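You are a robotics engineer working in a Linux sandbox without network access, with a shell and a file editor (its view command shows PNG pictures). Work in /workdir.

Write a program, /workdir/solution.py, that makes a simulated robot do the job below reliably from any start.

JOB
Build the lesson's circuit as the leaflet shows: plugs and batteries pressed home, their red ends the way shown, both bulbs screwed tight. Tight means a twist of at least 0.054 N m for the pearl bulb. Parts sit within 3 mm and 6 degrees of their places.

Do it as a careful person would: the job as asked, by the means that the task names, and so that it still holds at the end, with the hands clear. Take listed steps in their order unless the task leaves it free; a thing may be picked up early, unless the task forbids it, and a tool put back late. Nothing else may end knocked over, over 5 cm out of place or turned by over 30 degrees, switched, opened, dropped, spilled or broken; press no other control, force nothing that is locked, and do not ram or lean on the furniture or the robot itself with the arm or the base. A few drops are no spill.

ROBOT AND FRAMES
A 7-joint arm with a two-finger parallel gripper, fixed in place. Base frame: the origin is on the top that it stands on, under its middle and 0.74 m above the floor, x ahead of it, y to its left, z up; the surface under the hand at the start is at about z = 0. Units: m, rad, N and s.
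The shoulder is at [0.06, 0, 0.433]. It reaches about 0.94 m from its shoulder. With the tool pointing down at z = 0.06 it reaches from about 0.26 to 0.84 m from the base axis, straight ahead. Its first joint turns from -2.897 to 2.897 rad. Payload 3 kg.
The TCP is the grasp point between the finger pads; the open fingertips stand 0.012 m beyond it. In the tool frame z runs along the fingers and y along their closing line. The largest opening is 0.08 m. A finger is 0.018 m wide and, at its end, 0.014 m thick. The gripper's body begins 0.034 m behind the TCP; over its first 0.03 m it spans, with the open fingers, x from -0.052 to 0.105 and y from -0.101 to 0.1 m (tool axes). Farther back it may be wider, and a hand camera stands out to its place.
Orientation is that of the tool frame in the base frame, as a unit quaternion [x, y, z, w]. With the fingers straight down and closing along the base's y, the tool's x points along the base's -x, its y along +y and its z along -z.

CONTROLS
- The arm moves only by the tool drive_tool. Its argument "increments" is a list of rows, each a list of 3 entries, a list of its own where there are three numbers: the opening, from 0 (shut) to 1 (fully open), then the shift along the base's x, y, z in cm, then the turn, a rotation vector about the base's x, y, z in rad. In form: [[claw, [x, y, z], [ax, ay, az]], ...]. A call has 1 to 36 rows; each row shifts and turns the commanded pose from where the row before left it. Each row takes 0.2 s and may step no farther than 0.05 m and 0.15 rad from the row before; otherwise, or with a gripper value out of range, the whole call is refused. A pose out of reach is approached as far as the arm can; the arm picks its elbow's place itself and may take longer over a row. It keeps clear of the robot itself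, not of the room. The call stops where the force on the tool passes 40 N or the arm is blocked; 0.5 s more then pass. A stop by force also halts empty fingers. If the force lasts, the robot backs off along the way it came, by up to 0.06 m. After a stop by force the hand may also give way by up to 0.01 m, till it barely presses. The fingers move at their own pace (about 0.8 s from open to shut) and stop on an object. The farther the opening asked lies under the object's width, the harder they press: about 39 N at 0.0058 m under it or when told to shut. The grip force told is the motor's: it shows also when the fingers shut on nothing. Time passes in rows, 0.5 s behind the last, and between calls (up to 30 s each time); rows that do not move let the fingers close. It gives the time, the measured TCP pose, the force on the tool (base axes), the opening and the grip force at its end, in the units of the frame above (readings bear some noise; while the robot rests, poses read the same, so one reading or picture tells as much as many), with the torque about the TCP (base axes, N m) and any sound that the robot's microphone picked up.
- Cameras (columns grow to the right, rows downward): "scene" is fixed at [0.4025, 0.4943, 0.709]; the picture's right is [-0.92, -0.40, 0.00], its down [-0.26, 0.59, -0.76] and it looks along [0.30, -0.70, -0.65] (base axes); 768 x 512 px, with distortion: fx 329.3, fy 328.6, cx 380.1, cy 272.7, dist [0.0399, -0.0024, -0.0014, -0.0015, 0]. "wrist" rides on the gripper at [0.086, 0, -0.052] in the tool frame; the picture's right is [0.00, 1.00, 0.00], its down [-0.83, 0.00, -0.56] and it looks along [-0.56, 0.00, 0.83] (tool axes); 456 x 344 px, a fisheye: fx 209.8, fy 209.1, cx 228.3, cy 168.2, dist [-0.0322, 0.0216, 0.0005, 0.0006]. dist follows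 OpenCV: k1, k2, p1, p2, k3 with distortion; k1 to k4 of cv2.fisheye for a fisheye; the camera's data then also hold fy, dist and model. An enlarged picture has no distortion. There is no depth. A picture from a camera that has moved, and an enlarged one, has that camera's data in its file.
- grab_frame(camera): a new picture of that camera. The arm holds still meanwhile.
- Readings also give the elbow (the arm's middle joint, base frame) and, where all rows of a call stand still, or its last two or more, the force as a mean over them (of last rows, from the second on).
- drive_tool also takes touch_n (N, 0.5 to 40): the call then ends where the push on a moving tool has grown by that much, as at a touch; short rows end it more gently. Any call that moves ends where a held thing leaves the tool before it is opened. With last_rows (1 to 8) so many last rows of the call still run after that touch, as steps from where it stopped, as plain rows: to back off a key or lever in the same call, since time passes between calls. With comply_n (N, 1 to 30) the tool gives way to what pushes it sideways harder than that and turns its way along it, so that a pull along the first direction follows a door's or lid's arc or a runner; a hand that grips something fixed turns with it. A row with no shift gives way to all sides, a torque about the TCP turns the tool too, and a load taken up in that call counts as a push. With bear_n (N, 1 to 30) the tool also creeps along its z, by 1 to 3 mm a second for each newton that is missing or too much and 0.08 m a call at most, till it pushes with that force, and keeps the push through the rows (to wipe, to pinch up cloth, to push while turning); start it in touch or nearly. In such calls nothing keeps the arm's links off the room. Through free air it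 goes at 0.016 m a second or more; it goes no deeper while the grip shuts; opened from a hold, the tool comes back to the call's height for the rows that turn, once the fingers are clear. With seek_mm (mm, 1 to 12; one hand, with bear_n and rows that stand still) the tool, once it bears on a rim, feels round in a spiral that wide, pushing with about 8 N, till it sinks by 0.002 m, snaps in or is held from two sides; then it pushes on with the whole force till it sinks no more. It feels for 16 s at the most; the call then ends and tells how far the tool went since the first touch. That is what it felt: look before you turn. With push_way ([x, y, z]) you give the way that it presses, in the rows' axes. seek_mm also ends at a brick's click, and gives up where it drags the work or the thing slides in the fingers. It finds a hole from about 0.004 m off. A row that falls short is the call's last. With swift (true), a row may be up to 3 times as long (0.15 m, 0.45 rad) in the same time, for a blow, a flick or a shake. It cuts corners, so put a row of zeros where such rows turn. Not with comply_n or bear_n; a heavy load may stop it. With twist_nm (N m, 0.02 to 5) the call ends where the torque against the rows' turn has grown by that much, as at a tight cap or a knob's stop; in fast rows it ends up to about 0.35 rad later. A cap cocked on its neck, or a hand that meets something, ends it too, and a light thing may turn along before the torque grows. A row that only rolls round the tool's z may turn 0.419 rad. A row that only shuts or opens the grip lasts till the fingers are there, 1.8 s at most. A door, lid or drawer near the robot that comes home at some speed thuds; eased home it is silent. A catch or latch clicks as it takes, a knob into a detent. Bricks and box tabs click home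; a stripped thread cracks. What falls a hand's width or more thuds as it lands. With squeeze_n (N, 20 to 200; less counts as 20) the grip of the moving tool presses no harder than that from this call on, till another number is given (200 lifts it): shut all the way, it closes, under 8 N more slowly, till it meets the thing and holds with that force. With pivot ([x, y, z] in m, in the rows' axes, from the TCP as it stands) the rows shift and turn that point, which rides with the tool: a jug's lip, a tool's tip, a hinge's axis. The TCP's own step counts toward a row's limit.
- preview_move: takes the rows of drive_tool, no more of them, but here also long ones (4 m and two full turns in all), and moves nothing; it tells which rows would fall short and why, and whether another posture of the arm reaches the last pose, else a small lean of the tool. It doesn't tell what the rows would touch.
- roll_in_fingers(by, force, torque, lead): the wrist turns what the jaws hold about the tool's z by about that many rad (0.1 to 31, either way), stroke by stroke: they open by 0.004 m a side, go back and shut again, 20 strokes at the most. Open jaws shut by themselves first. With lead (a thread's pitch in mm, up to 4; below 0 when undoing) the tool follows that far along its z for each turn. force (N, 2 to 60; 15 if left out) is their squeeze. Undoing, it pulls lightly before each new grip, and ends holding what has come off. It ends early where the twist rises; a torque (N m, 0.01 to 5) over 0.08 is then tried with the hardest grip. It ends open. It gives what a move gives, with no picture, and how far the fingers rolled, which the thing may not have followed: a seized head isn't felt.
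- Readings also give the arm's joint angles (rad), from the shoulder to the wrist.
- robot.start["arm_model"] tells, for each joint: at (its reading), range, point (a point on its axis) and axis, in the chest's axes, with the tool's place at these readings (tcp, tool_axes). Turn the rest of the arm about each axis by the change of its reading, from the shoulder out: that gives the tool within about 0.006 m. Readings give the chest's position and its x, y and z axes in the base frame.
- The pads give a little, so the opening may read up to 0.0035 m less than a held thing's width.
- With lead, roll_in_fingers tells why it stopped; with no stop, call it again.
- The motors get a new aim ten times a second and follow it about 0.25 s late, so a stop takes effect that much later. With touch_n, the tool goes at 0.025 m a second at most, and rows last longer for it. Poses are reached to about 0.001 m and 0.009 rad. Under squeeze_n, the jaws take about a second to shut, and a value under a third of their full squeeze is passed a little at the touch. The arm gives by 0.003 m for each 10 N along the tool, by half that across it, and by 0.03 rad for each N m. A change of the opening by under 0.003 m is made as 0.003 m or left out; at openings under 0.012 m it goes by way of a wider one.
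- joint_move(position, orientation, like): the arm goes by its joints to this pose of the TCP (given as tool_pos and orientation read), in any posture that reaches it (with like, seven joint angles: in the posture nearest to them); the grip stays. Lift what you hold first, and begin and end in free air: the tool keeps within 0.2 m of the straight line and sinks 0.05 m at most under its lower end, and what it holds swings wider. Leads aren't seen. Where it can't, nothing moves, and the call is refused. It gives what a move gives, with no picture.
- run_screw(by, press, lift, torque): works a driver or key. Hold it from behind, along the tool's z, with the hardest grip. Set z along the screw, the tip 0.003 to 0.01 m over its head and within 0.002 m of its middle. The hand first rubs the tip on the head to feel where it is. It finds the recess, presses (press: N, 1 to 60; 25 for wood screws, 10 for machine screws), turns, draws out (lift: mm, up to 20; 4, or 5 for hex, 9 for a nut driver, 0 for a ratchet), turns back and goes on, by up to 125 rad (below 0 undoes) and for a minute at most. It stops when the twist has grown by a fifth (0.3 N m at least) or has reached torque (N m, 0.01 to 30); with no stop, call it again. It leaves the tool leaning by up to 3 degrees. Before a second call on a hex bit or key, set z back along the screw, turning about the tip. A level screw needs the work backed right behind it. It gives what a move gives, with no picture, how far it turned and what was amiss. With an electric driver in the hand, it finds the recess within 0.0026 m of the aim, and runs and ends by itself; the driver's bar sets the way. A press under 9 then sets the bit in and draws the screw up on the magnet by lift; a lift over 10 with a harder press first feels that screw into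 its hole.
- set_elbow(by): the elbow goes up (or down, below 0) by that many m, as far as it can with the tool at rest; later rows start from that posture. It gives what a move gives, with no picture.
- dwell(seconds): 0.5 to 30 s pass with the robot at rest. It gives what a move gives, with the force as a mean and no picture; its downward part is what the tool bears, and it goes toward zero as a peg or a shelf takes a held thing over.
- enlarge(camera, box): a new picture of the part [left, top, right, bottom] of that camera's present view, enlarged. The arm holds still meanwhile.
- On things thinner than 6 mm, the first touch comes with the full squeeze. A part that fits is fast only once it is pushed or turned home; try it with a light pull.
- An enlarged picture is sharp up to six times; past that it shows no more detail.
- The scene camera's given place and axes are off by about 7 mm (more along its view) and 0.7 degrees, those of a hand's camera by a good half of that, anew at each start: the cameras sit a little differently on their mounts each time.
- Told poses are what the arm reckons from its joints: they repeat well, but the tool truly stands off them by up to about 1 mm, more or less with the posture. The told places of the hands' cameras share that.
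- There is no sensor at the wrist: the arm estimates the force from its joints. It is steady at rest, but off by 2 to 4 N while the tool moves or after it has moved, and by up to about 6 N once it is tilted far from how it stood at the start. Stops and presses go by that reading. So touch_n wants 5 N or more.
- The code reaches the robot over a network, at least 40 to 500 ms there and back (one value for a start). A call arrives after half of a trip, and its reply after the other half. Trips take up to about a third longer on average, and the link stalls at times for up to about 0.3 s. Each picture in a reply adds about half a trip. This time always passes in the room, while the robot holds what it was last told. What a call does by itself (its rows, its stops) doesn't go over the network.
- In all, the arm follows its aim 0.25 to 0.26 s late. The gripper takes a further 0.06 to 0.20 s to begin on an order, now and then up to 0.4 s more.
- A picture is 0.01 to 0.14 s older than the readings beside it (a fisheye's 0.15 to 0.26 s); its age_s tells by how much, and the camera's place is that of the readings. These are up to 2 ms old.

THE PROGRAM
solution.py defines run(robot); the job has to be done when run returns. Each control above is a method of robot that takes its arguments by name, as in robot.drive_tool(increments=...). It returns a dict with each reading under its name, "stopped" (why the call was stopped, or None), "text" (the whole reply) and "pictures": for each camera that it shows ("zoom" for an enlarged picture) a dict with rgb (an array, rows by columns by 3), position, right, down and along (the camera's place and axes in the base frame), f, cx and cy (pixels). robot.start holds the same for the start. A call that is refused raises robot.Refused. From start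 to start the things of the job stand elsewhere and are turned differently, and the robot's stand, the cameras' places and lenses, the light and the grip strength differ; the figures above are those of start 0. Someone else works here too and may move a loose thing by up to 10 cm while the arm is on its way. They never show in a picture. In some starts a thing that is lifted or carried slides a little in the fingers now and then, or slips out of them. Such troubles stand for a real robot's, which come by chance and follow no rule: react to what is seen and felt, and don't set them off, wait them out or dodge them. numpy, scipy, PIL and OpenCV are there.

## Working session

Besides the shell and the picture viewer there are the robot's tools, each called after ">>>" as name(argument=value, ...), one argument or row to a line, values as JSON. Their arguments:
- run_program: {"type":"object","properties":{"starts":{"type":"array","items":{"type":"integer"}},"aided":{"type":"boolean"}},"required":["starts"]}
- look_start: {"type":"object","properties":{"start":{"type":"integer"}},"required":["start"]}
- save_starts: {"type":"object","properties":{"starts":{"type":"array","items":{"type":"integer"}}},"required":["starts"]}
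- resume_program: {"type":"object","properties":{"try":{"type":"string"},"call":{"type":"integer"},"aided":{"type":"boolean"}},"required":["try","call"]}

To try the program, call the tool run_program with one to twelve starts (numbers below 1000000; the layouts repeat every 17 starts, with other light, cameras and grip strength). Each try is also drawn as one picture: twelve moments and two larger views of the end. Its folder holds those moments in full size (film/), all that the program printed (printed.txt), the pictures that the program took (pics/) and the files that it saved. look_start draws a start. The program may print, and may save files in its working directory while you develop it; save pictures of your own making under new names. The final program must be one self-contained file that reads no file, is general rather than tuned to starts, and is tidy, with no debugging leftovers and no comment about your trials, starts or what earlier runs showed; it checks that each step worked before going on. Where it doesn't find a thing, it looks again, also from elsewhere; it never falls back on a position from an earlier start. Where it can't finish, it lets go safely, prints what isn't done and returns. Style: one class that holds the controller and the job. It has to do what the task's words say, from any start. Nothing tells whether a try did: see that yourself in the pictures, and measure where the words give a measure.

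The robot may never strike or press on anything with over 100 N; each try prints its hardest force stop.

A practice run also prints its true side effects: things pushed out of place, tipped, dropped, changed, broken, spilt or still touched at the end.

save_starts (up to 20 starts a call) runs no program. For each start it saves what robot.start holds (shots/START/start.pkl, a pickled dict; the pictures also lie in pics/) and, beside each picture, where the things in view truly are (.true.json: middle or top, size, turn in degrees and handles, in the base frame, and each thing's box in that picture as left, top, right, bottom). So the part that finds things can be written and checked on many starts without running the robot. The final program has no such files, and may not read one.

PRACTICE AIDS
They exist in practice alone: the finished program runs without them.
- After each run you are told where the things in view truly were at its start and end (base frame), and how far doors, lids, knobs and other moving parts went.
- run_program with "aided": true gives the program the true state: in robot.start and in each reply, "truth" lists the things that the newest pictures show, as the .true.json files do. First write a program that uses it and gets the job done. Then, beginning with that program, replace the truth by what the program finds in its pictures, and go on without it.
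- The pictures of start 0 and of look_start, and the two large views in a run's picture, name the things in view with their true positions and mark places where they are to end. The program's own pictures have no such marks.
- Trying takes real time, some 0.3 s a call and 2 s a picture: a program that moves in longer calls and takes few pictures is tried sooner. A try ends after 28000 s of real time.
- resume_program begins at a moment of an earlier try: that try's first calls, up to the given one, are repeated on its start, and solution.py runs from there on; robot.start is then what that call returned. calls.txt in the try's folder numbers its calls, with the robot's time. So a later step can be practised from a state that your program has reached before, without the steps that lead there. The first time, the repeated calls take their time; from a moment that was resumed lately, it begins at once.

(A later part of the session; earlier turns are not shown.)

```bash
cd /workdir && cat src/g_handling.py src/h_job.py
```

```text
    # ------------------------------------------------------------ handling parts

    def lower(self, height):
        """Down to the height unless the hand meets something first; how far above it the hand then is."""
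        self.shift((height - self.tool[2, 3]) * Z, step=0.004, touch_n=7)
        return self.tool[2, 3] - height

    def reach(self, part, link):
        """Brings the open fingers to just above a part; the tool's pose at the part."""
        self.attempts.append(link.tool)
        self.withdraw()
        self.set_opening(FULL_OPENING)
        self.travel(link.way.joints)
        own = inverse(part.pose) @ link.tool
        self.confirm(part)
        tool = part.pose @ own
        self.claw = (link.width + 2 * PLAY) / FULL_OPENING
        self.way_out = [moved(tool, shift) for shift in link.way.down[::-1]]
        self.settle([moved(tool, shift) for shift in (*link.way.down, 0.018 * Z)])
        return tool

    def grasp(self, part, link):
        """Closes the fingers on a part; the tool's pose at the part."""
        tool = self.reach(part, link)
        if self.lower(tool[2, 3]) > 2 * MM:
            self.lose(part, part.pose[:3, 3], 'did not let the fingers past')
        self.set_opening(0, squeeze_n=part.kind.squeeze)
        if not min(link.width - 4 * MM, 0.014) < self.gap < link.width + 3 * MM:
            self.set_opening(link.width + 2 * PLAY)
            self.lose(part, part.pose[:3, 3], 'was not caught')
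        return tool

    def pick(self, part, link):
        tool = self.grasp(part, link)
        self.held, self.in_hand, self.fumbles = part, inverse(self.tool) @ part.pose, 0
        self.in_hand[1, 3] = (inverse(tool) @ part.pose)[1, 3]
        self.way_out = [moved(tool, shift) for shift in link.way.up]
        self.withdraw()
        self.sight_held()

    def release(self):
        """Lets go of the part where it is now."""
        self.held.pose, self.held = self.tool @ self.in_hand, None
        self.set_opening(self.gap + 2 * PLAY)

    def lay_down(self, height):
        """Lowers the held part onto what is under it and lets go."""
        part = self.held
        self.lower(height)
        self.release()
        self.follow(part, part.pose[:3, 3])

    def shove(self, part, move):
        self.attempts.append(move.tool)
        self.withdraw()
        self.set_opening(0)
        self.descend(move.tool, move.way)
        if self.lower(move.tool[2, 3]) < 2 * MM:
            self.shift(move.push, step=0.004, touch_n=10)
            self.shift(-3 * MM * unit(move.push))
            self.way_out = [moved(self.aim, shift) for shift in move.way_out.up]
        self.follow(part, part.pose[:3, 3] + self.tool[:3, 3] - move.tool[:3, 3])

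    def put(self, link, place):
        """Carries the held part to the planned spot and sets it down there."""
        part, spot = self.held, link.spot
        self.attempts.append(link.tool)
        self.descend(link.tool, link.way)
        if spot.role == 'patch':
            return self.lay_down(link.tool[2, 3] - 2 * MM)
        own = inverse(spot.board.pose) @ link.pose
        self.heard = ''
        tool = self.insert(spot, own)
        if spot.role == 'home':
            self.push_home(tool[2, 3])
        self.way_out[0] = moved(self.aim, LIFT * Z)
        self.release()
        height, part.pose = part.pose[2, 3], spot.board.pose @ own
        if spot.role != 'rack':
            part.place, part.done = place, part.kind is not BULB and 'snap' in self.heard
            part.pose = moved(self.panel.pose @ place.pose, 0 * Z if part.done else (height - part.kind.home) * Z)
        self.withdraw()

    def insert(self, spot, own):
        """Lines the held part up with its holes by sight, and lowers it in or feels for them; the tool's pose at the spot."""
        part = self.held
        for _ in range(2):
            self.sight_held()
            tool = self.sight_board(spot.board, (spot.board.pose @ own)[:3, 3]) @ own @ inverse(self.in_hand)
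            if not np.isfinite(self.tightness(tool[None], self.gap + 2 * PLAY, self.room(), 1.5 * MM)[0]):
                raise Setback(f'the {part.kind.name} has shifted in the fingers')
            self.way_out[0] = moved(tool, LIFT * Z)
            self.settle([moved(tool, (spot.rim + 4 * MM) * Z)])
            entered = tool[2, 3] + (spot.rim - 8 * MM if spot.role == 'home' else 0)
            if self.lower(entered) > 3.2 * MM:
                self.drive([self.aim] * 2, bear_n=8, seek_mm=5, push_way=[0, 0, -1])
                self.aim = self.tool
            if self.tool[2, 3] < entered + 3.2 * MM:
                return tool
            self.drive([moved(self.aim, 8 * MM * Z), self.way_out[0]])
        raise Setback(f'the {part.kind.name} does not go into its holes')

    def push_home(self, height):
        """Pushes down step by step till the part snaps in, then takes the load off.

        Under load the arm gives way sideways, which would cock the part and jam it; each step makes up for that.
        """
        line = self.tool[:3, 3]
        while 'snap' not in self.heard and self.load < 29 and self.aim[2, 3] > height - 9 * MM:
            if not self.shift((line - self.tool[:3, 3]) * [1, 1, 0] - 2 * MM * Z):
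                break
        self.drive([moved(self.tool, 0.5 * MM * Z)])

    def press(self, part):
        """Presses a part that stands at its place home, with both fingertips on its top."""
        tool = self.reach(part, self.plan_fastening(part))
        height = tool[2, 3] - part.pose[2, 3] + part.kind.home
        self.heard = ''
        self.lower(tool[2, 3] + MM)
        self.push_home(height)
        part.done = 'snap' in self.heard or self.tool[2, 3] < height + MM
        if not part.done:
            self.lose(part, part.pose[:3, 3], 'did not snap in')
        part.pose = self.panel.pose @ part.place.pose
        self.withdraw()

    def screw(self, part):
        """Turns a bulb that stands in its socket till the twist stops it at once."""
        self.grasp(part, self.plan_fastening(part))
        for _ in range(5):
            reply = self.call('roll_in_fingers', by=20, force=20, torque=TIGHT, lead=1.8)
            part.done = 'twist' in str(reply['stopped']) and abs(reply['fingers rolled']) < 0.3
            if part.done:
                break
        self.aim, self.claw = self.tool, self.gap / FULL_OPENING
        self.way_out = [pose(T[:3, 3], self.tool[:3, :3]) for T in self.way_out]
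        if not part.done:
            self.lose(part, part.pose[:3, 3], 'did not get tight')
        part.pose = self.panel.pose @ part.place.pose
        self.withdraw()
    # ------------------------------------------------------------ the job

    def occupant(self, place):
        return next((part for part in self.parts if part.place is place), None)

    def open_places(self):
        return [place for place in self.places if not any(part.place is place and part.done for part in self.parts)]

    def loose(self, kind):
        return [part for part in self.parts if part.kind is kind and not part.place]

    def put_down(self, place):
        """Makes the next move with the held part, planned for how it is held; after two mishaps it is laid down."""
        self.fumbles += 1
        plan = (self.fumbles < 3 and self.plan(self.held, place)) or (self.fumbles < 5 and self.plan(self.held, None))
        if plan:
            self.put(plan[1][1], place)
        else:
            self.unload()

    def unload(self):
        """Lays the held part down on a free patch, however it hangs in the fingers."""
        for point, yaw in itertools.product(self.free_patches(), np.arange(8) * np.pi / 4):
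            tool = pose(point + 0.02 * Z, turn(Z, yaw) @ DOWNWARD)
            way = self.way_up(tool, self.gap, self.room())
            if np.isfinite(way.cost):
                self.descend(tool, way)
                return self.lay_down(point[2] + 0.01)
        raise Setback(f'there is nowhere to put the {self.held.kind.name}')

    def advance(self, places):
        """Does the next thing toward filling the open places of one step: the leftmost that can be done."""
        if self.held:
            return self.put_down(next((place for place in places if place.kind is self.held.kind), None))
        self.look_again(places)
        for part in filter(None, map(self.occupant, places)):
            return self.screw(part) if part.kind is BULB else self.press(part)
        for place in places:
            plans = [(plan, part) for part in self.loose(place.kind) for plan in [self.plan(part, place)] if plan]
            if plans:
                (_, chain), part = min(plans, key=lambda option: option[0][0] + 10 * (option[1].conviction < SURE))
                self.pick(part, chain[0])
                return self.put_down(place)
        self.make_way([part for place in places for part in self.loose(place.kind)])

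    def make_way(self, stuck):
        """Takes away a neighbour of a part that cannot be gripped, or pushes the part clear, or has a fresh look at it."""
        for part in stuck:
            def distance(other):
                return np.linalg.norm(other.pose[:3, 3] - part.pose[:3, 3])
            for other in sorted(self.parts, key=distance):
                plan = other is not part and not other.place and distance(other) < 0.12 and self.plan(other, None)
                if plan:
                    self.pick(other, plan[1][0])
                    return self.put(plan[1][1], None)
            move = part.conviction > SURE and self.plan_shove(part)
            if move:
                return self.shove(part, move)
        if stuck:
            self.clutter = []
            self.lose(stuck[0], stuck[0].pose[:3, 3], 'cannot be gripped')
        self.patience -= PATIENCE // 3
        raise Setback('a part was not found')

    def check_circuit(self):
        """Looks the finished circuit over, closely where there is doubt; what is not at home is open again."""
        def at_home(part):
            return part and part.pose[2, 3] < part.kind.home + 2 * MM

        middle = apply(self.panel.pose, PANEL_TOP * Z)
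        views = [self.view_from(middle, 0.16, 0.27, 25)]
        views.append(self.view_from(middle, 0.16, 0.27, 25, views))
        for place in self.places:
            if not at_home(self.standing_at(place, views)):
                point = (self.panel.pose @ place.pose)[:3, 3]
                if not at_home(self.standing_at(place, self.close_views(point))):
                    self.lose(self.occupant(place), point, 'is not at home')

    def assemble(self):
        """Works through the leaflet's steps in their order, and takes up again whatever goes wrong."""
        for _ in range(150):
            places = self.open_places()
            try:
                if not self.surveyed:
                    self.survey()
                elif places:
                    self.advance([place for place in places if place.step == places[0].step])
                else:
                    return self.check_circuit()
            except Setback as setback:
                self.patience -= 1
                if self.patience <= 0:
                    raise
                print(f'Trying again: {setback}.')
            if len(self.open_places()) < len(places):
                self.attempts = []
        raise Setback('the work makes no headway')

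    def let_go(self):
        """Sets down what is in the fingers, at the worst right where the hand is, and takes the hand up."""
        with suppress(Setback):
            if self.held:
                self.unload()
        with suppress(Setback):
            if self.held:
                self.way_out = [self.tool]
                self.lower(0.01)
                self.release()
        with suppress(Setback):
            self.withdraw()

    def build(self):
        try:
            self.assemble()
        except Setback as setback:
            print(f'Giving up: {setback}.')
        finally:
            self.let_go()
        for place in self.open_places():
            print(f'Not done: the {place.kind.name} of step {place.step + 1}.')


def run(robot):
    CircuitBuilder(robot).build()
```

```bash
cd /workdir && cat src/d_motion.py src/e_looking.py
```

```text
# ---------------------------------------------------------------- the robot and its job

DOWNWARD = np.diag([-1.0, 1.0, -1.0])
TRAVEL_FLOOR, HOVER = 0.08, 0.135
LIFT, SHOVE = 0.03, 0.06
PLAY = 3.5 * MM
ARM_GAP = 0.015
USUAL_STRAIN = 0.8
TIGHT = 0.08
SURE = 2.5
PATIENCE = 30
ZONES = [(-0.34, 0), (0.34, 0), (0, -0.05), (-0.36, -0.22), (0.36, -0.22), (-0.38, 0.2), (0.38, 0.2), (0, -0.25),
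         (-0.58, 0), (0.58, 0)]


class Setback(Exception):
    """A step did not work out."""


class CircuitBuilder:
    """Finds the parts, plans each one's way to its place on the panel and puts it there."""

    def __init__(self, robot):
        self.robot = robot
        self.random = np.random.default_rng(0)
        self.heard, self.at_rest = '', True
        self.note(robot.start)
        self.aim, self.claw = self.tool, 1.0
        self.lens = robot.start['pictures']['wrist']
        self.mount = inverse(self.tool) @ camera_pose(self.lens)
        self.scene_eye = robot.start['pictures']['scene']['position']
        self.gain, self.fix = 1 / 255, np.eye(4)
        self.panel = self.leaflet = self.held = self.in_hand = None
        self.boards, self.parts, self.clutter, self.way_out = [], [], [], []
        self.bare_spots, self.attempts = [], []
        self.last_seen = None
        self.surveyed, self.fumbles, self.patience = False, 0, PATIENCE
        self.places = [SimpleNamespace(step=step, kind=kind, pose=flat(x * MM, y * MM, kind.home))
                       for step, items in enumerate(LESSON) for kind, (x, y) in items]

    # ------------------------------------------------------------ talking to the robot

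    def call(self, control, **arguments):
        try:
            reply = getattr(self.robot, control)(**arguments)
        except self.robot.Refused as refusal:
            raise Setback(f'{control} was refused: {refusal}') from None
        if 'tool_pos' in reply:
            self.note(reply)
        self.at_rest = control in ('dwell', 'enlarge')
        return reply

    def note(self, reply):
        self.tool = pose(reply['tool_pos'], Rotation.from_quat(reply['orientation']).as_matrix())
        self.joints = np.array(reply['joint angles'])
        self.gap, self.load = reply['finger_gap'], reply['force'][2]
        self.heard += str(reply.get('heard') or '')

    def rows(self, waypoints, step):
        rows = []
        for start, end in zip([self.aim, *waypoints], waypoints):
            change = difference(end, start)
            count = int(np.ceil(max(1, np.linalg.norm(change[:3]) / step, np.linalg.norm(change[3:]) / 0.1)))
            rows += [[self.claw, (change[:3] * 100 / count).tolist(), (change[3:] / count).tolist()]] * count
        return rows

    def drive(self, waypoints, step=0.02, **options):
        """Straight lines through the poses; whether the tool got to the last one without a stop."""
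        rows = self.rows(waypoints, step)
        for first in range(0, len(rows), 36):
            if self.call('drive_tool', increments=rows[first:first + 36], **options)['stopped']:
                self.aim = self.tool
                self.check_grip()
                return False
        self.aim = waypoints[-1]
        self.check_grip()
        return True

    def shift(self, by, **options):
        return self.drive([moved(self.aim, by)], **options)

    def settle(self, waypoints):
        """Goes through the poses, and takes out what the readings then show the tool to be off by."""
        arrived = self.drive(waypoints)
        error = difference(waypoints[-1], self.tool)
        if not arrived or np.linalg.norm(error[:3]) > 5 * MM or np.linalg.norm(error[3:]) > 0.05:
            self.aim = self.tool
            raise Setback('the hand did not get where it was sent')
        if np.linalg.norm(error[:3]) > 0.7 * MM or np.linalg.norm(error[3:]) > 0.012:
            self.drive([nudged(self.aim, error)])

    def set_opening(self, opening, **options):
        self.claw = float(np.clip(opening / FULL_OPENING, 0, 1))
        self.drive([self.aim], **options)

    def check_grip(self):
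        if self.held and self.gap < 5 * MM:
            part, self.held = self.held, None
            self.lose(part, (self.tool @ self.in_hand)[:3, 3], 'slipped out of the fingers')

    # ------------------------------------------------------------ moving through free air

    def furniture(self, margin=0.0):
        boxes = STAND + [(pose(self.scene_eye), np.full(3, 0.05))]
        if self.leaflet is not None:
            boxes += placed(self.panel.pose, SURROUNDINGS) + placed(self.leaflet, LEAFLET_BOXES)
        return [(T, half + margin) for T, half in boxes]

    def things(self, *without):
        """The boxes of the boards and of the parts that lie or sit somewhere."""
        return [box for thing in self.boards + self.parts if all(thing is not other for other in (self.held, *without))
                for box in placed(thing.pose, thing.kind.boxes)]

    def room(self, *without):
        """Everything that is known to be in the way, as stacked boxes."""
        table = span((-2000, 2000), (-2000, 2000), (-100, 0))
        return stacked([table] + self.furniture(2.5 * MM) + self.things(*without) + self.clutter)

    def air(self):
        """The same for free travel: a floor covers all that is low, and the leaflet too until it is found."""
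        floor = 0.3 if self.leaflet is None else TRAVEL_FLOOR
        return stacked([span((-2000, 2000), (-2000, 2000), (-100, floor / MM))] + self.furniture())

    def carried(self):
        boxes = HAND_BODY + fingers(self.gap)
        return boxes + placed(self.in_hand, self.held.kind.boxes) if self.held else boxes

    def air_gaps(self, joints, air):
        return np.minimum(arm_gaps(joints, air), box_gaps(link_frames(joints)[:, 7], self.carried(), air).min(1))

    def route(self, goal):
        """Postures from here to the goal, with clear straight joint moves between them."""
        air = self.air()
        nodes = [self.joints, goal]
        needed = min(0.02, self.air_gaps(np.array(nodes), air).min() - 2 * MM)
        for end in nodes[:2]:
            tool = link_frames(end)[7]
            outward = unit((tool[:3, 3] - SHOULDER) * [1, 1, 0])
            for shift in (0.06 * Z, 0.14 * Z, 0.08 * (Z + outward), 0.08 * (Z - outward)):
                nodes.append(nearest_posture(moved(tool, shift), end))
            nodes.append(np.array([np.arctan2(outward[1], outward[0]), -0.3, 0, 2.3, 0, 1.1, end[6]]))
        nodes = [joints for joints in nodes if joints is not None]
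        for extra in (0, 30, 80):
            for _ in range(extra):
                mix = nodes[0] + (goal - nodes[0]) * self.random.random() + self.random.normal(0, 0.4, 7)
                nodes.append(np.clip(mix, *JOINT_RANGE.T))
            nodes = nodes[:2] + [q for q, gap in zip(nodes[2:], self.air_gaps(np.array(nodes), air)[2:]) if gap > needed]
            queue, reached = [(0.0, 0.0, (0,))], set()
            while queue:
                _, length, path = heapq.heappop(queue)
                here = nodes[path[-1]]
                if path[-1] in reached:
                    continue
                if len(path) > 1:
                    before = nodes[path[-2]]
                    samples = np.linspace(before, here, 3 + int(np.linalg.norm(here - before) / 0.04))
                    if self.air_gaps(samples, air).min() < needed:
                        continue
                if path[-1] == 1:
                    return [nodes[k] for k in path[1:]]
                reached.add(path[-1])
                for k, node in enumerate(nodes):
                    if k not in reached:
                        further = length + 0.3 + np.linalg.norm(node - here)
                        heapq.heappush(queue, (further + np.linalg.norm(goal - node), further, path + (k,)))
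        raise Setback('there is no clear way for the arm')

    def swing(self, goal, splits=4):
        """One straight joint move; if it is long or the robot refuses it, its halves."""
        start, tool = self.joints, link_frames(goal)[7]
        if np.abs(goal - start).max() < 1.5 or not splits:
            try:
                reply = self.call('joint_move', position=tool[:3, 3].tolist(), like=goal.tolist(),
                                  orientation=Rotation.from_matrix(tool[:3, :3]).as_quat().tolist())
            except Setback:
                if not splits:
                    raise
            else:
                self.aim = self.tool if reply['stopped'] else tool
                self.check_grip()
                if reply['stopped']:
                    raise Setback('a move was stopped: ' + reply['stopped'])
                return
        self.swing((start + goal) / 2, splits - 1)
        self.swing(goal, splits - 1)

    def travel(self, goal):
        self.withdraw()
        for joints in self.route(goal):
            self.swing(joints)

    def descend(self, tool, way):
        """Takes the hand along a planned way to just above the tool's pose."""
        self.travel(way.joints)
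        self.way_out = [moved(tool, shift) for shift in way.up]
        self.settle([moved(tool, shift) for shift in way.down])

    def withdraw(self):
        """Back up into free air along the way that the hand came down."""
        for _ in range(3):
            ahead = [T for T in self.way_out if T[2, 3] > self.tool[2, 3] + MM]
            if not ahead or self.drive(ahead, step=0.015):
                break
        self.way_out = []

    def best_posture(self, tool, room, needed):
        """The easiest clear posture for the tool's pose, with its cost; (None, inf) if there is none."""
        found = postures(tool)
        costs = strain(found) + 0.02 * ((found - self.joints) ** 2).sum(1)
        order = np.argsort(costs)
        for some, tolerance in ((order[:6], 1.0), (order, np.inf)):
            if len(some):
                gaps = arm_gaps(found[some], room)
                totals = np.where(gaps > needed, costs[some] + 3 * np.exp((needed - gaps) / 0.008), np.inf)
                if totals.min() < costs[some[0]] + tolerance:
                    return found[some[np.argmin(totals)]], totals.min()
        return None, np.inf

    # ------------------------------------------------------------ looking

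    def look(self, point, radius):
        """An enlarged view from the hand's camera of a ball round the point."""
        if not self.at_rest:
            self.call('dwell', seconds=0.5)
        local = apply(inverse(self.tool @ self.mount @ self.fix), point)
        size = np.array(self.lens['rgb'].shape[1::-1])
        half = np.minimum(self.lens['f'] * np.arctan2(radius, np.linalg.norm(local)), size / 2)
        middle = np.clip(lens_pixels(self.lens, local)[0], half, size - half)
        box = np.r_[middle - half, middle + half].round().astype(int).tolist()
        picture = self.call('enlarge', camera='wrist', box=box)['pictures']['zoom']
        return as_view(picture, self.gain, self.fix, placed(self.tool, HAND_BODY + fingers(self.gap)))

    def blinds(self, *without):
        """The boxes that may hide a thing from the camera."""
        boxes = self.things(*without) + self.furniture()
        if self.held and all(self.held is not other for other in without):
            boxes += placed(self.tool @ self.in_hand, self.held.kind.boxes)
        return [(T, np.maximum(half - 1.5 * MM, MM)) for T, half in boxes]

    def view_from(self, point, radius, distance, slant, others=(), heading=None):
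        """Takes the camera to a place that suits the distance and slant asked, away from the other views, and looks."""
        count = 4000
        lean = Rotation.from_rotvec(self.random.normal(0, 0.28, (count, 3)) * [1, 1, 0])
        axes = (lean * Rotation.from_rotvec(self.random.uniform(-np.pi, np.pi, (count, 1)) * Z)).as_matrix() @ DOWNWARD
        leeway = max(0.0, 28 * DEG - np.arctan2(radius, distance)) * self.random.uniform(-1, 1, (2, count))
        rays = unit(np.column_stack([-np.tan(18 * DEG + leeway[0]), np.tan(leeway[1]), np.ones(count)]))
        rays = np.einsum('nij,nj->ni', axes, rays)
        stretch = 1 + self.random.random(count) ** 3
        places = point - (distance * stretch)[:, None] * rays - axes @ self.mount[:3, 3]
        costs = (np.abs(np.arccos(-rays[:, 2]) / DEG - slant) / 8) ** 2 + 4 * (stretch - 1) + lean.magnitude()
        costs += 2 * np.linalg.norm(places - self.tool[:3, 3], axis=1)
        costs += 0.3 * Rotation.from_matrix(axes @ self.tool[:3, :3].T).magnitude()
        for other in others:
            costs += np.maximum(50 - np.arccos(rays @ unit(point - other.eye[:3, 3])) / DEG, 0) / 5
        if heading is not None:
            costs += 3 * (1 - axes[:, :, 0] @ heading)
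        wrists = places - 0.207 * axes[:, :, 2] - SHOULDER
        costs[(np.linalg.norm(wrists, axis=1) > 0.78) | (places[:, 2] < HOVER)] = np.inf
        air, blinds, options = self.air(), stacked(self.blinds()), []
        probes = point + 0.3 * radius * np.array([X, -X, Y, -Y, 0 * Z])
        probes[:, 2] = np.maximum(point[2] - 0.01, ground(probes, self.boards) + 5 * MM)
        for k in np.argsort(costs)[:np.isfinite(costs).sum()]:
            tool = pose(places[k], axes[k])
            if box_gaps([tool], self.carried(), air).min() > 0.02:
                joints, effort = self.best_posture(tool, air, 0.025)
                if joints is not None:
                    covered = hidden(probes, (tool @ self.mount)[:3, 3], *blinds).mean()
                    options.append((costs[k] + effort + 5 * covered, joints))
            if len(options) == 25:
                break
        if not options:
            raise Setback('there is no place to look from')
        self.travel(min(options, key=lambda option: option[0])[1])
        return self.look(point, radius)

    def find_panel(self):
        """Looks down on the table from high up, in one direction after another, till the panel shows."""
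        self.leaflet = None
        self.shift((0.42 - self.aim[2, 3]) * Z, step=0.045)
        for reach, bearing in itertools.product((0.44, 0.55), (0.1, -0.5, 0.7, -1.1, 1.3)):
            tool = spun(Z, bearing) @ pose((reach, 0, 0.42), turn(Y, 10 * DEG) @ DOWNWARD)
            joints, _ = self.best_posture(tool, self.air(), ARM_GAP)
            if joints is None:
                continue
            self.travel(joints)
            view = self.look(apply(spun(Z, bearing), (reach - 0.06, 0, PANEL_TOP)), 0.24)
            T = spot_panel(view)
            if T is not None:
                white = from_above(view, T, (0.14, 0.06), PANEL_TOP)[0].reshape(-1, 3)
                self.gain = 0.7 / 255 / np.median(white, 0)
                self.panel = SimpleNamespace(kind=PANEL, pose=T)
                self.boards = [self.panel]
                return
        raise Setback('the panel was not found')

    def calibrate(self):
        """Views of the panel from all round give its pose and the camera's true place on the hand."""
        middle = apply(self.panel.pose, PANEL_TOP * Z)
        views = [self.view_from(middle, radius, distance, slant, heading=self.panel.pose[:3, :3] @ turn(Z, side * DEG) @ X)
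                 for radius, distance, slant, side in ((0.17, 0.33, 8, -90), (0.13, 0.2, 28, -90), (0.13, 0.2, 25, 0),
                                                       (0.17, 0.3, 25, 60), (0.13, 0.2, 25, 180), (0.17, 0.3, 25, 140))]
        told = views[0].eye
        found = fit(PANEL.shape, self.panel.pose, views, (8, 6, 5, 4, 3, 2, 1, 0.7, 0.5),
                    (1, 1, 0.2 * MM, 0.0003, 0.0003, 1), blinds=self.blinds(self.panel), calibrate=True)
        if agreement(found) < 0.5:
            raise Setback('the views of the panel do not agree')
        self.panel.pose, self.fix = found[0], self.fix @ inverse(told) @ views[0].eye

    def find_racks(self):
        """Finds the rack on either side of the panel; the one that shows bulb holes more clearly is the lamp rack."""
        sides, views = [], []
        for x, y in ZONES[:2]:
            zone = self.panel.pose @ flat(x, y, RACK_TOP)
            for radius, slant in ((0.23, 0), (0.28, 20), (0.32, 30)):
                view = self.view_from(zone[:3, 3], radius, 0.42, slant)
                outlines = sorted(spot_racks(view, zone), key=lambda T: np.linalg.norm(T[:3, 3] - zone[:3, 3]))
                if outlines:
                    sides.append([max((fit(rack.shape, outlines[0] @ spun(Z, yaw), [view], (4, 3, 2, 1, 0.7), RESTING)
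                                       for yaw in (0, np.pi)), key=merit) for rack in RACKS])
                    break
            views.append((zone, view))
        sides.sort(key=lambda fits: merit(fits[1]) - merit(fits[0]))
        self.boards += [SimpleNamespace(kind=RACKS[k], pose=fits[k][0]) for k, fits in enumerate(sides)]
        return [self.chart(zone, view) for zone, view in views]

    def chart(self, zone, view):
        """A map of what stands out in a view; what is bulky there counts as clutter."""
        mask, bulky, points = strangers(view, zone, (0.26, 0.28), self.boards, self.furniture(0.012))
        for row, column in np.argwhere(ndimage.uniform_filter(bulky * 1.0, 9)[4::9, 4::9] > 0.5) * 9 + 4:
            cell = pose((*points[row, column, :2], 0.012), zone[:3, :3])
            if all(np.linalg.norm(cell[:3, 3] - other[:3, 3]) > 0.015 for other, _ in self.clutter):
                self.clutter.append((cell, np.array([0.009, 0.009, 0.012])))
        return SimpleNamespace(view=view, mask=mask, points=points)

    def survey(self):
        self.find_panel()
        view = self.view_from(apply(self.panel.pose, (0, 0.14, 0)), 0.36, 0.45, 10)
        self.leaflet = spot_leaflet(view, self.panel.pose)
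        self.calibrate()
        self.leaflet = spot_leaflet(self.view_from(apply(self.leaflet, (0, 0, 0.02)), 0.28, 0.36, 10), self.panel.pose)
        self.search(KINDS, self.find_racks(), thorough=False)
        self.surveyed = True

    def missing(self, kind, sureness=0.0):
        known = sum(part.kind is kind and part.conviction > sureness for part in self.parts)
        return sum(place.kind is kind for place in self.places) > known

    def search(self, kinds, charts=(), thorough=True):
        """Inspects whatever stands out on the table, zone by zone, till these kinds of part are all accounted for."""
        zones = [self.panel.pose @ flat(x, y, RACK_TOP) for x, y in ZONES]
        if self.last_seen is not None:
            zones.sort(key=lambda zone: np.linalg.norm(zone[:2, 3] - self.last_seen[:2]))
            zones.insert(0, pose((*self.last_seen[:2], RACK_TOP), self.panel.pose[:3, :3]))
        visits = [(zone, 5, 0.45) for zone in zones[len(charts):]]
        visits += [(zone, 35, 0.25) for zone in zones if thorough]
        charts, tried, least = list(charts), [], 0.45
        while any(self.missing(kind, SURE) for kind in kinds):
            shares = [(point, 0.0) for point in tried] + [(point, 0.4) for point in self.bare_spots]
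            leads = [likeliest(chart, self.parts, self.boards, shares) for chart in charts]
            score, point = max(leads, key=lambda lead: lead[0], default=(0, None))
            if score > least:
                tried.append(point)
                if not self.inspect(point):
                    self.bare_spots.append(point)
            elif visits and any(self.missing(kind) for kind in kinds):
                zone, slant, least = visits.pop(0)
                charts.append(self.chart(zone, self.view_from(zone[:3, 3], 0.2, 0.36, slant)))
            else:
                return

    def close_views(self, point):
        first = self.view_from(point, 0.06, 0.22, 28)
        return [first, self.view_from(point, 0.06, 0.22, 28, [first])]

    def inspect(self, point):
        """Close views of a spot, twice where in doubt. A part that lies there becomes known; one too many is forgotten."""
        part, taken = None, [other.pose[:3, 3] for other in self.parts]
        for _ in range(2):
            point = np.r_[point[:2], ground(point, self.boards) + 0.012]
            found = identify(self.close_views(point), point, self.boards, self.blinds(), taken)
            part = max(filter(None, (part, found)), key=lambda each: each.conviction, default=None)
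            if not part or part.conviction > SURE:
                break
            point = part.pose[:3, 3]
        if part:
            surplus = not self.missing(part.kind)
            self.parts.append(part)
            if surplus:
                self.forget(min(self.loose(part.kind), key=lambda other: other.conviction))
        return part

    def follow(self, part, point):
        """Looks how a part has come to rest near the point."""
        self.forget(part)
        self.last_seen = point
        self.inspect(point)

    def standing_at(self, place, views):
        """The part that the views show at a place on the panel, the right way round, or None."""
        kind, home = place.kind, self.panel.pose @ place.pose
        found = max((fit(kind.shape, moved(home, share * kind.rim * Z), views, (3, 2, 1.2, 0.8, 0.5),
                         (2 * MM, 2 * MM, 4 * MM, 0.05, 0.05, 0.05), blinds=self.blinds(self.occupant(place)))
                     for share in (0, 0.35, 0.7)), key=merit)
        off = difference(found[0], home)
        if (agreement(found) > 0.45 and painted(kind, found[0], views) > 0.5 and np.hypot(*off[:2]) < 2.5 * MM
                and -2.5 * MM < off[2] < kind.rim - 2 * MM and abs(off[5]) < 5 * DEG):
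            return new_part(kind, moved(home, off[2] * Z), np.inf, place)
        return None

    def look_again(self, places):
        """Finds the parts that the places need; one that was lost may stand at its place, or have moved with its board."""
        if self.last_seen is not None and any(self.missing(place.kind) for place in places):
            for board in self.boards:
                if ground(self.last_seen, [board]):
                    self.refind(board)
            for place in places:
                point = (self.panel.pose @ place.pose)[:3, 3]
                if self.missing(place.kind) and not self.occupant(place) and np.hypot(*(point - self.last_seen)[:2]) < 0.03:
                    self.parts += filter(None, [self.standing_at(place, self.close_views(point))])
        self.search([place.kind for place in places if self.missing(place.kind)])
        self.last_seen = None

    def forget(self, part):
        self.parts = [other for other in self.parts if other is not part]

    def lose(self, part, point, why):
        self.forget(part)
        self.last_seen = point
        raise Setback(f'the {part.kind.name} {why}')

    def confirm(self, part):
        """Checks from where the hand hovers that the part is still there, and sharpens its pose."""
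        view = self.look(part.pose[:3, 3], 0.05)
        across, upward = (MM, 2 * MM) if part.place else (3 * MM, 0.3 * MM)
        found = fit(part.kind.shape, part.pose, [view], (3, 2, 1.2, 0.8, 0.5), (across, across, upward, 0.01, 0.01, 0.1),
                    blinds=self.blinds(part))
        if agreement(found) < 0.42 or np.linalg.norm(found[0][:3, 3] - part.pose[:3, 3]) > 6 * MM:
            self.lose(part, part.pose[:3, 3], 'is not where it was')
        part.pose = found[0]

    def sight_held(self):
        """Measures how the part lies in the fingers. A bulb shows neither its distance nor its lean well enough."""
        kind, expected = self.held.kind, self.tool @ self.in_hand
        view = self.look(expected[:3, 3], 0.045)
        ray, closing = unit(expected[:3, 3] - view.eye[:3, 3]), self.tool[:3, 1]
        axes = np.column_stack([unit(np.cross(closing, ray)), closing, unit(ray - closing * (ray @ closing))])
        depth, lean = (0.3 * MM, 0.01) if kind is BULB else (4 * MM, 0.3)

        def refine(across, deeper, roll):
            start = nudged(expected, np.r_[axes @ (across, 0, deeper), closing * roll])
            return fit(kind.shape, start, [view], (3, 2, 1.2, 0.8, 0.5, 0.4), (4 * MM, 0.7 * MM, depth, 0.02, lean, 0.02), axes)

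        found = refine(0, 0, 0)
        if agreement(found) < 0.6:
            starts = itertools.product((-5 * MM, 0, 5 * MM), (-depth, 0, depth), (-lean, 0, lean))
            found = max((refine(*start) for start in starts), key=merit)
        if agreement(found) > 0.35:
            self.in_hand = inverse(self.tool) @ found[0]

    def sight_board(self, board, point):
        """The board's pose as the camera sees it from here."""
        view = self.look(point, 0.075)
        slack = (0.7 * MM, 0.7 * MM, 0.5 * MM, 0.002, 0.002, 0.004)
        found = fit(board.kind.shape, board.pose, [view], (3, 2, 1.2, 0.8, 0.5, 0.4), slack, blinds=self.blinds(board))
        if agreement(found) > 0.35:
            return found[0]
        if self.refind(board):
            raise Setback('a board has moved')
        raise Setback('the holes are not to be seen')

    def refind(self, board):
        """Looks at a whole board from above; whether it has moved. What is on it has then moved with it."""
        view = self.view_from(apply(board.pose, board.kind.top * Z), 0.26, 0.42, 5)
        blinds = self.furniture() + (placed(self.tool @ self.in_hand, self.held.kind.boxes) if self.held else [])

        def refine(x, y):
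            return fit(board.kind.shape, board.pose @ flat(x, y, 0), [view], (12, 8, 5, 3, 2, 1), RESTING, blinds=blinds)

        found = here = refine(0, 0)
        if agreement(here) < 0.5:
            steps = np.arange(-0.1, 0.11, 0.025)
            found = max((refine(x, y) for x in steps for y in steps), key=merit)
        if agreement(found) < 0.45 or np.abs(difference(found[0], board.pose) * [1, 1, 0, 0, 0, 0.15]).max() < 2.5 * MM:
            return False
        level = flat(*found[0][:2, 3], 0, np.arctan2(found[0][1, 0], found[0][0, 0]))
        for part in self.parts:
            if ground(part.pose[:3, 3], [board]):
                part.pose = level @ inverse(board.pose) @ part.pose
        board.pose = level
        return True
```

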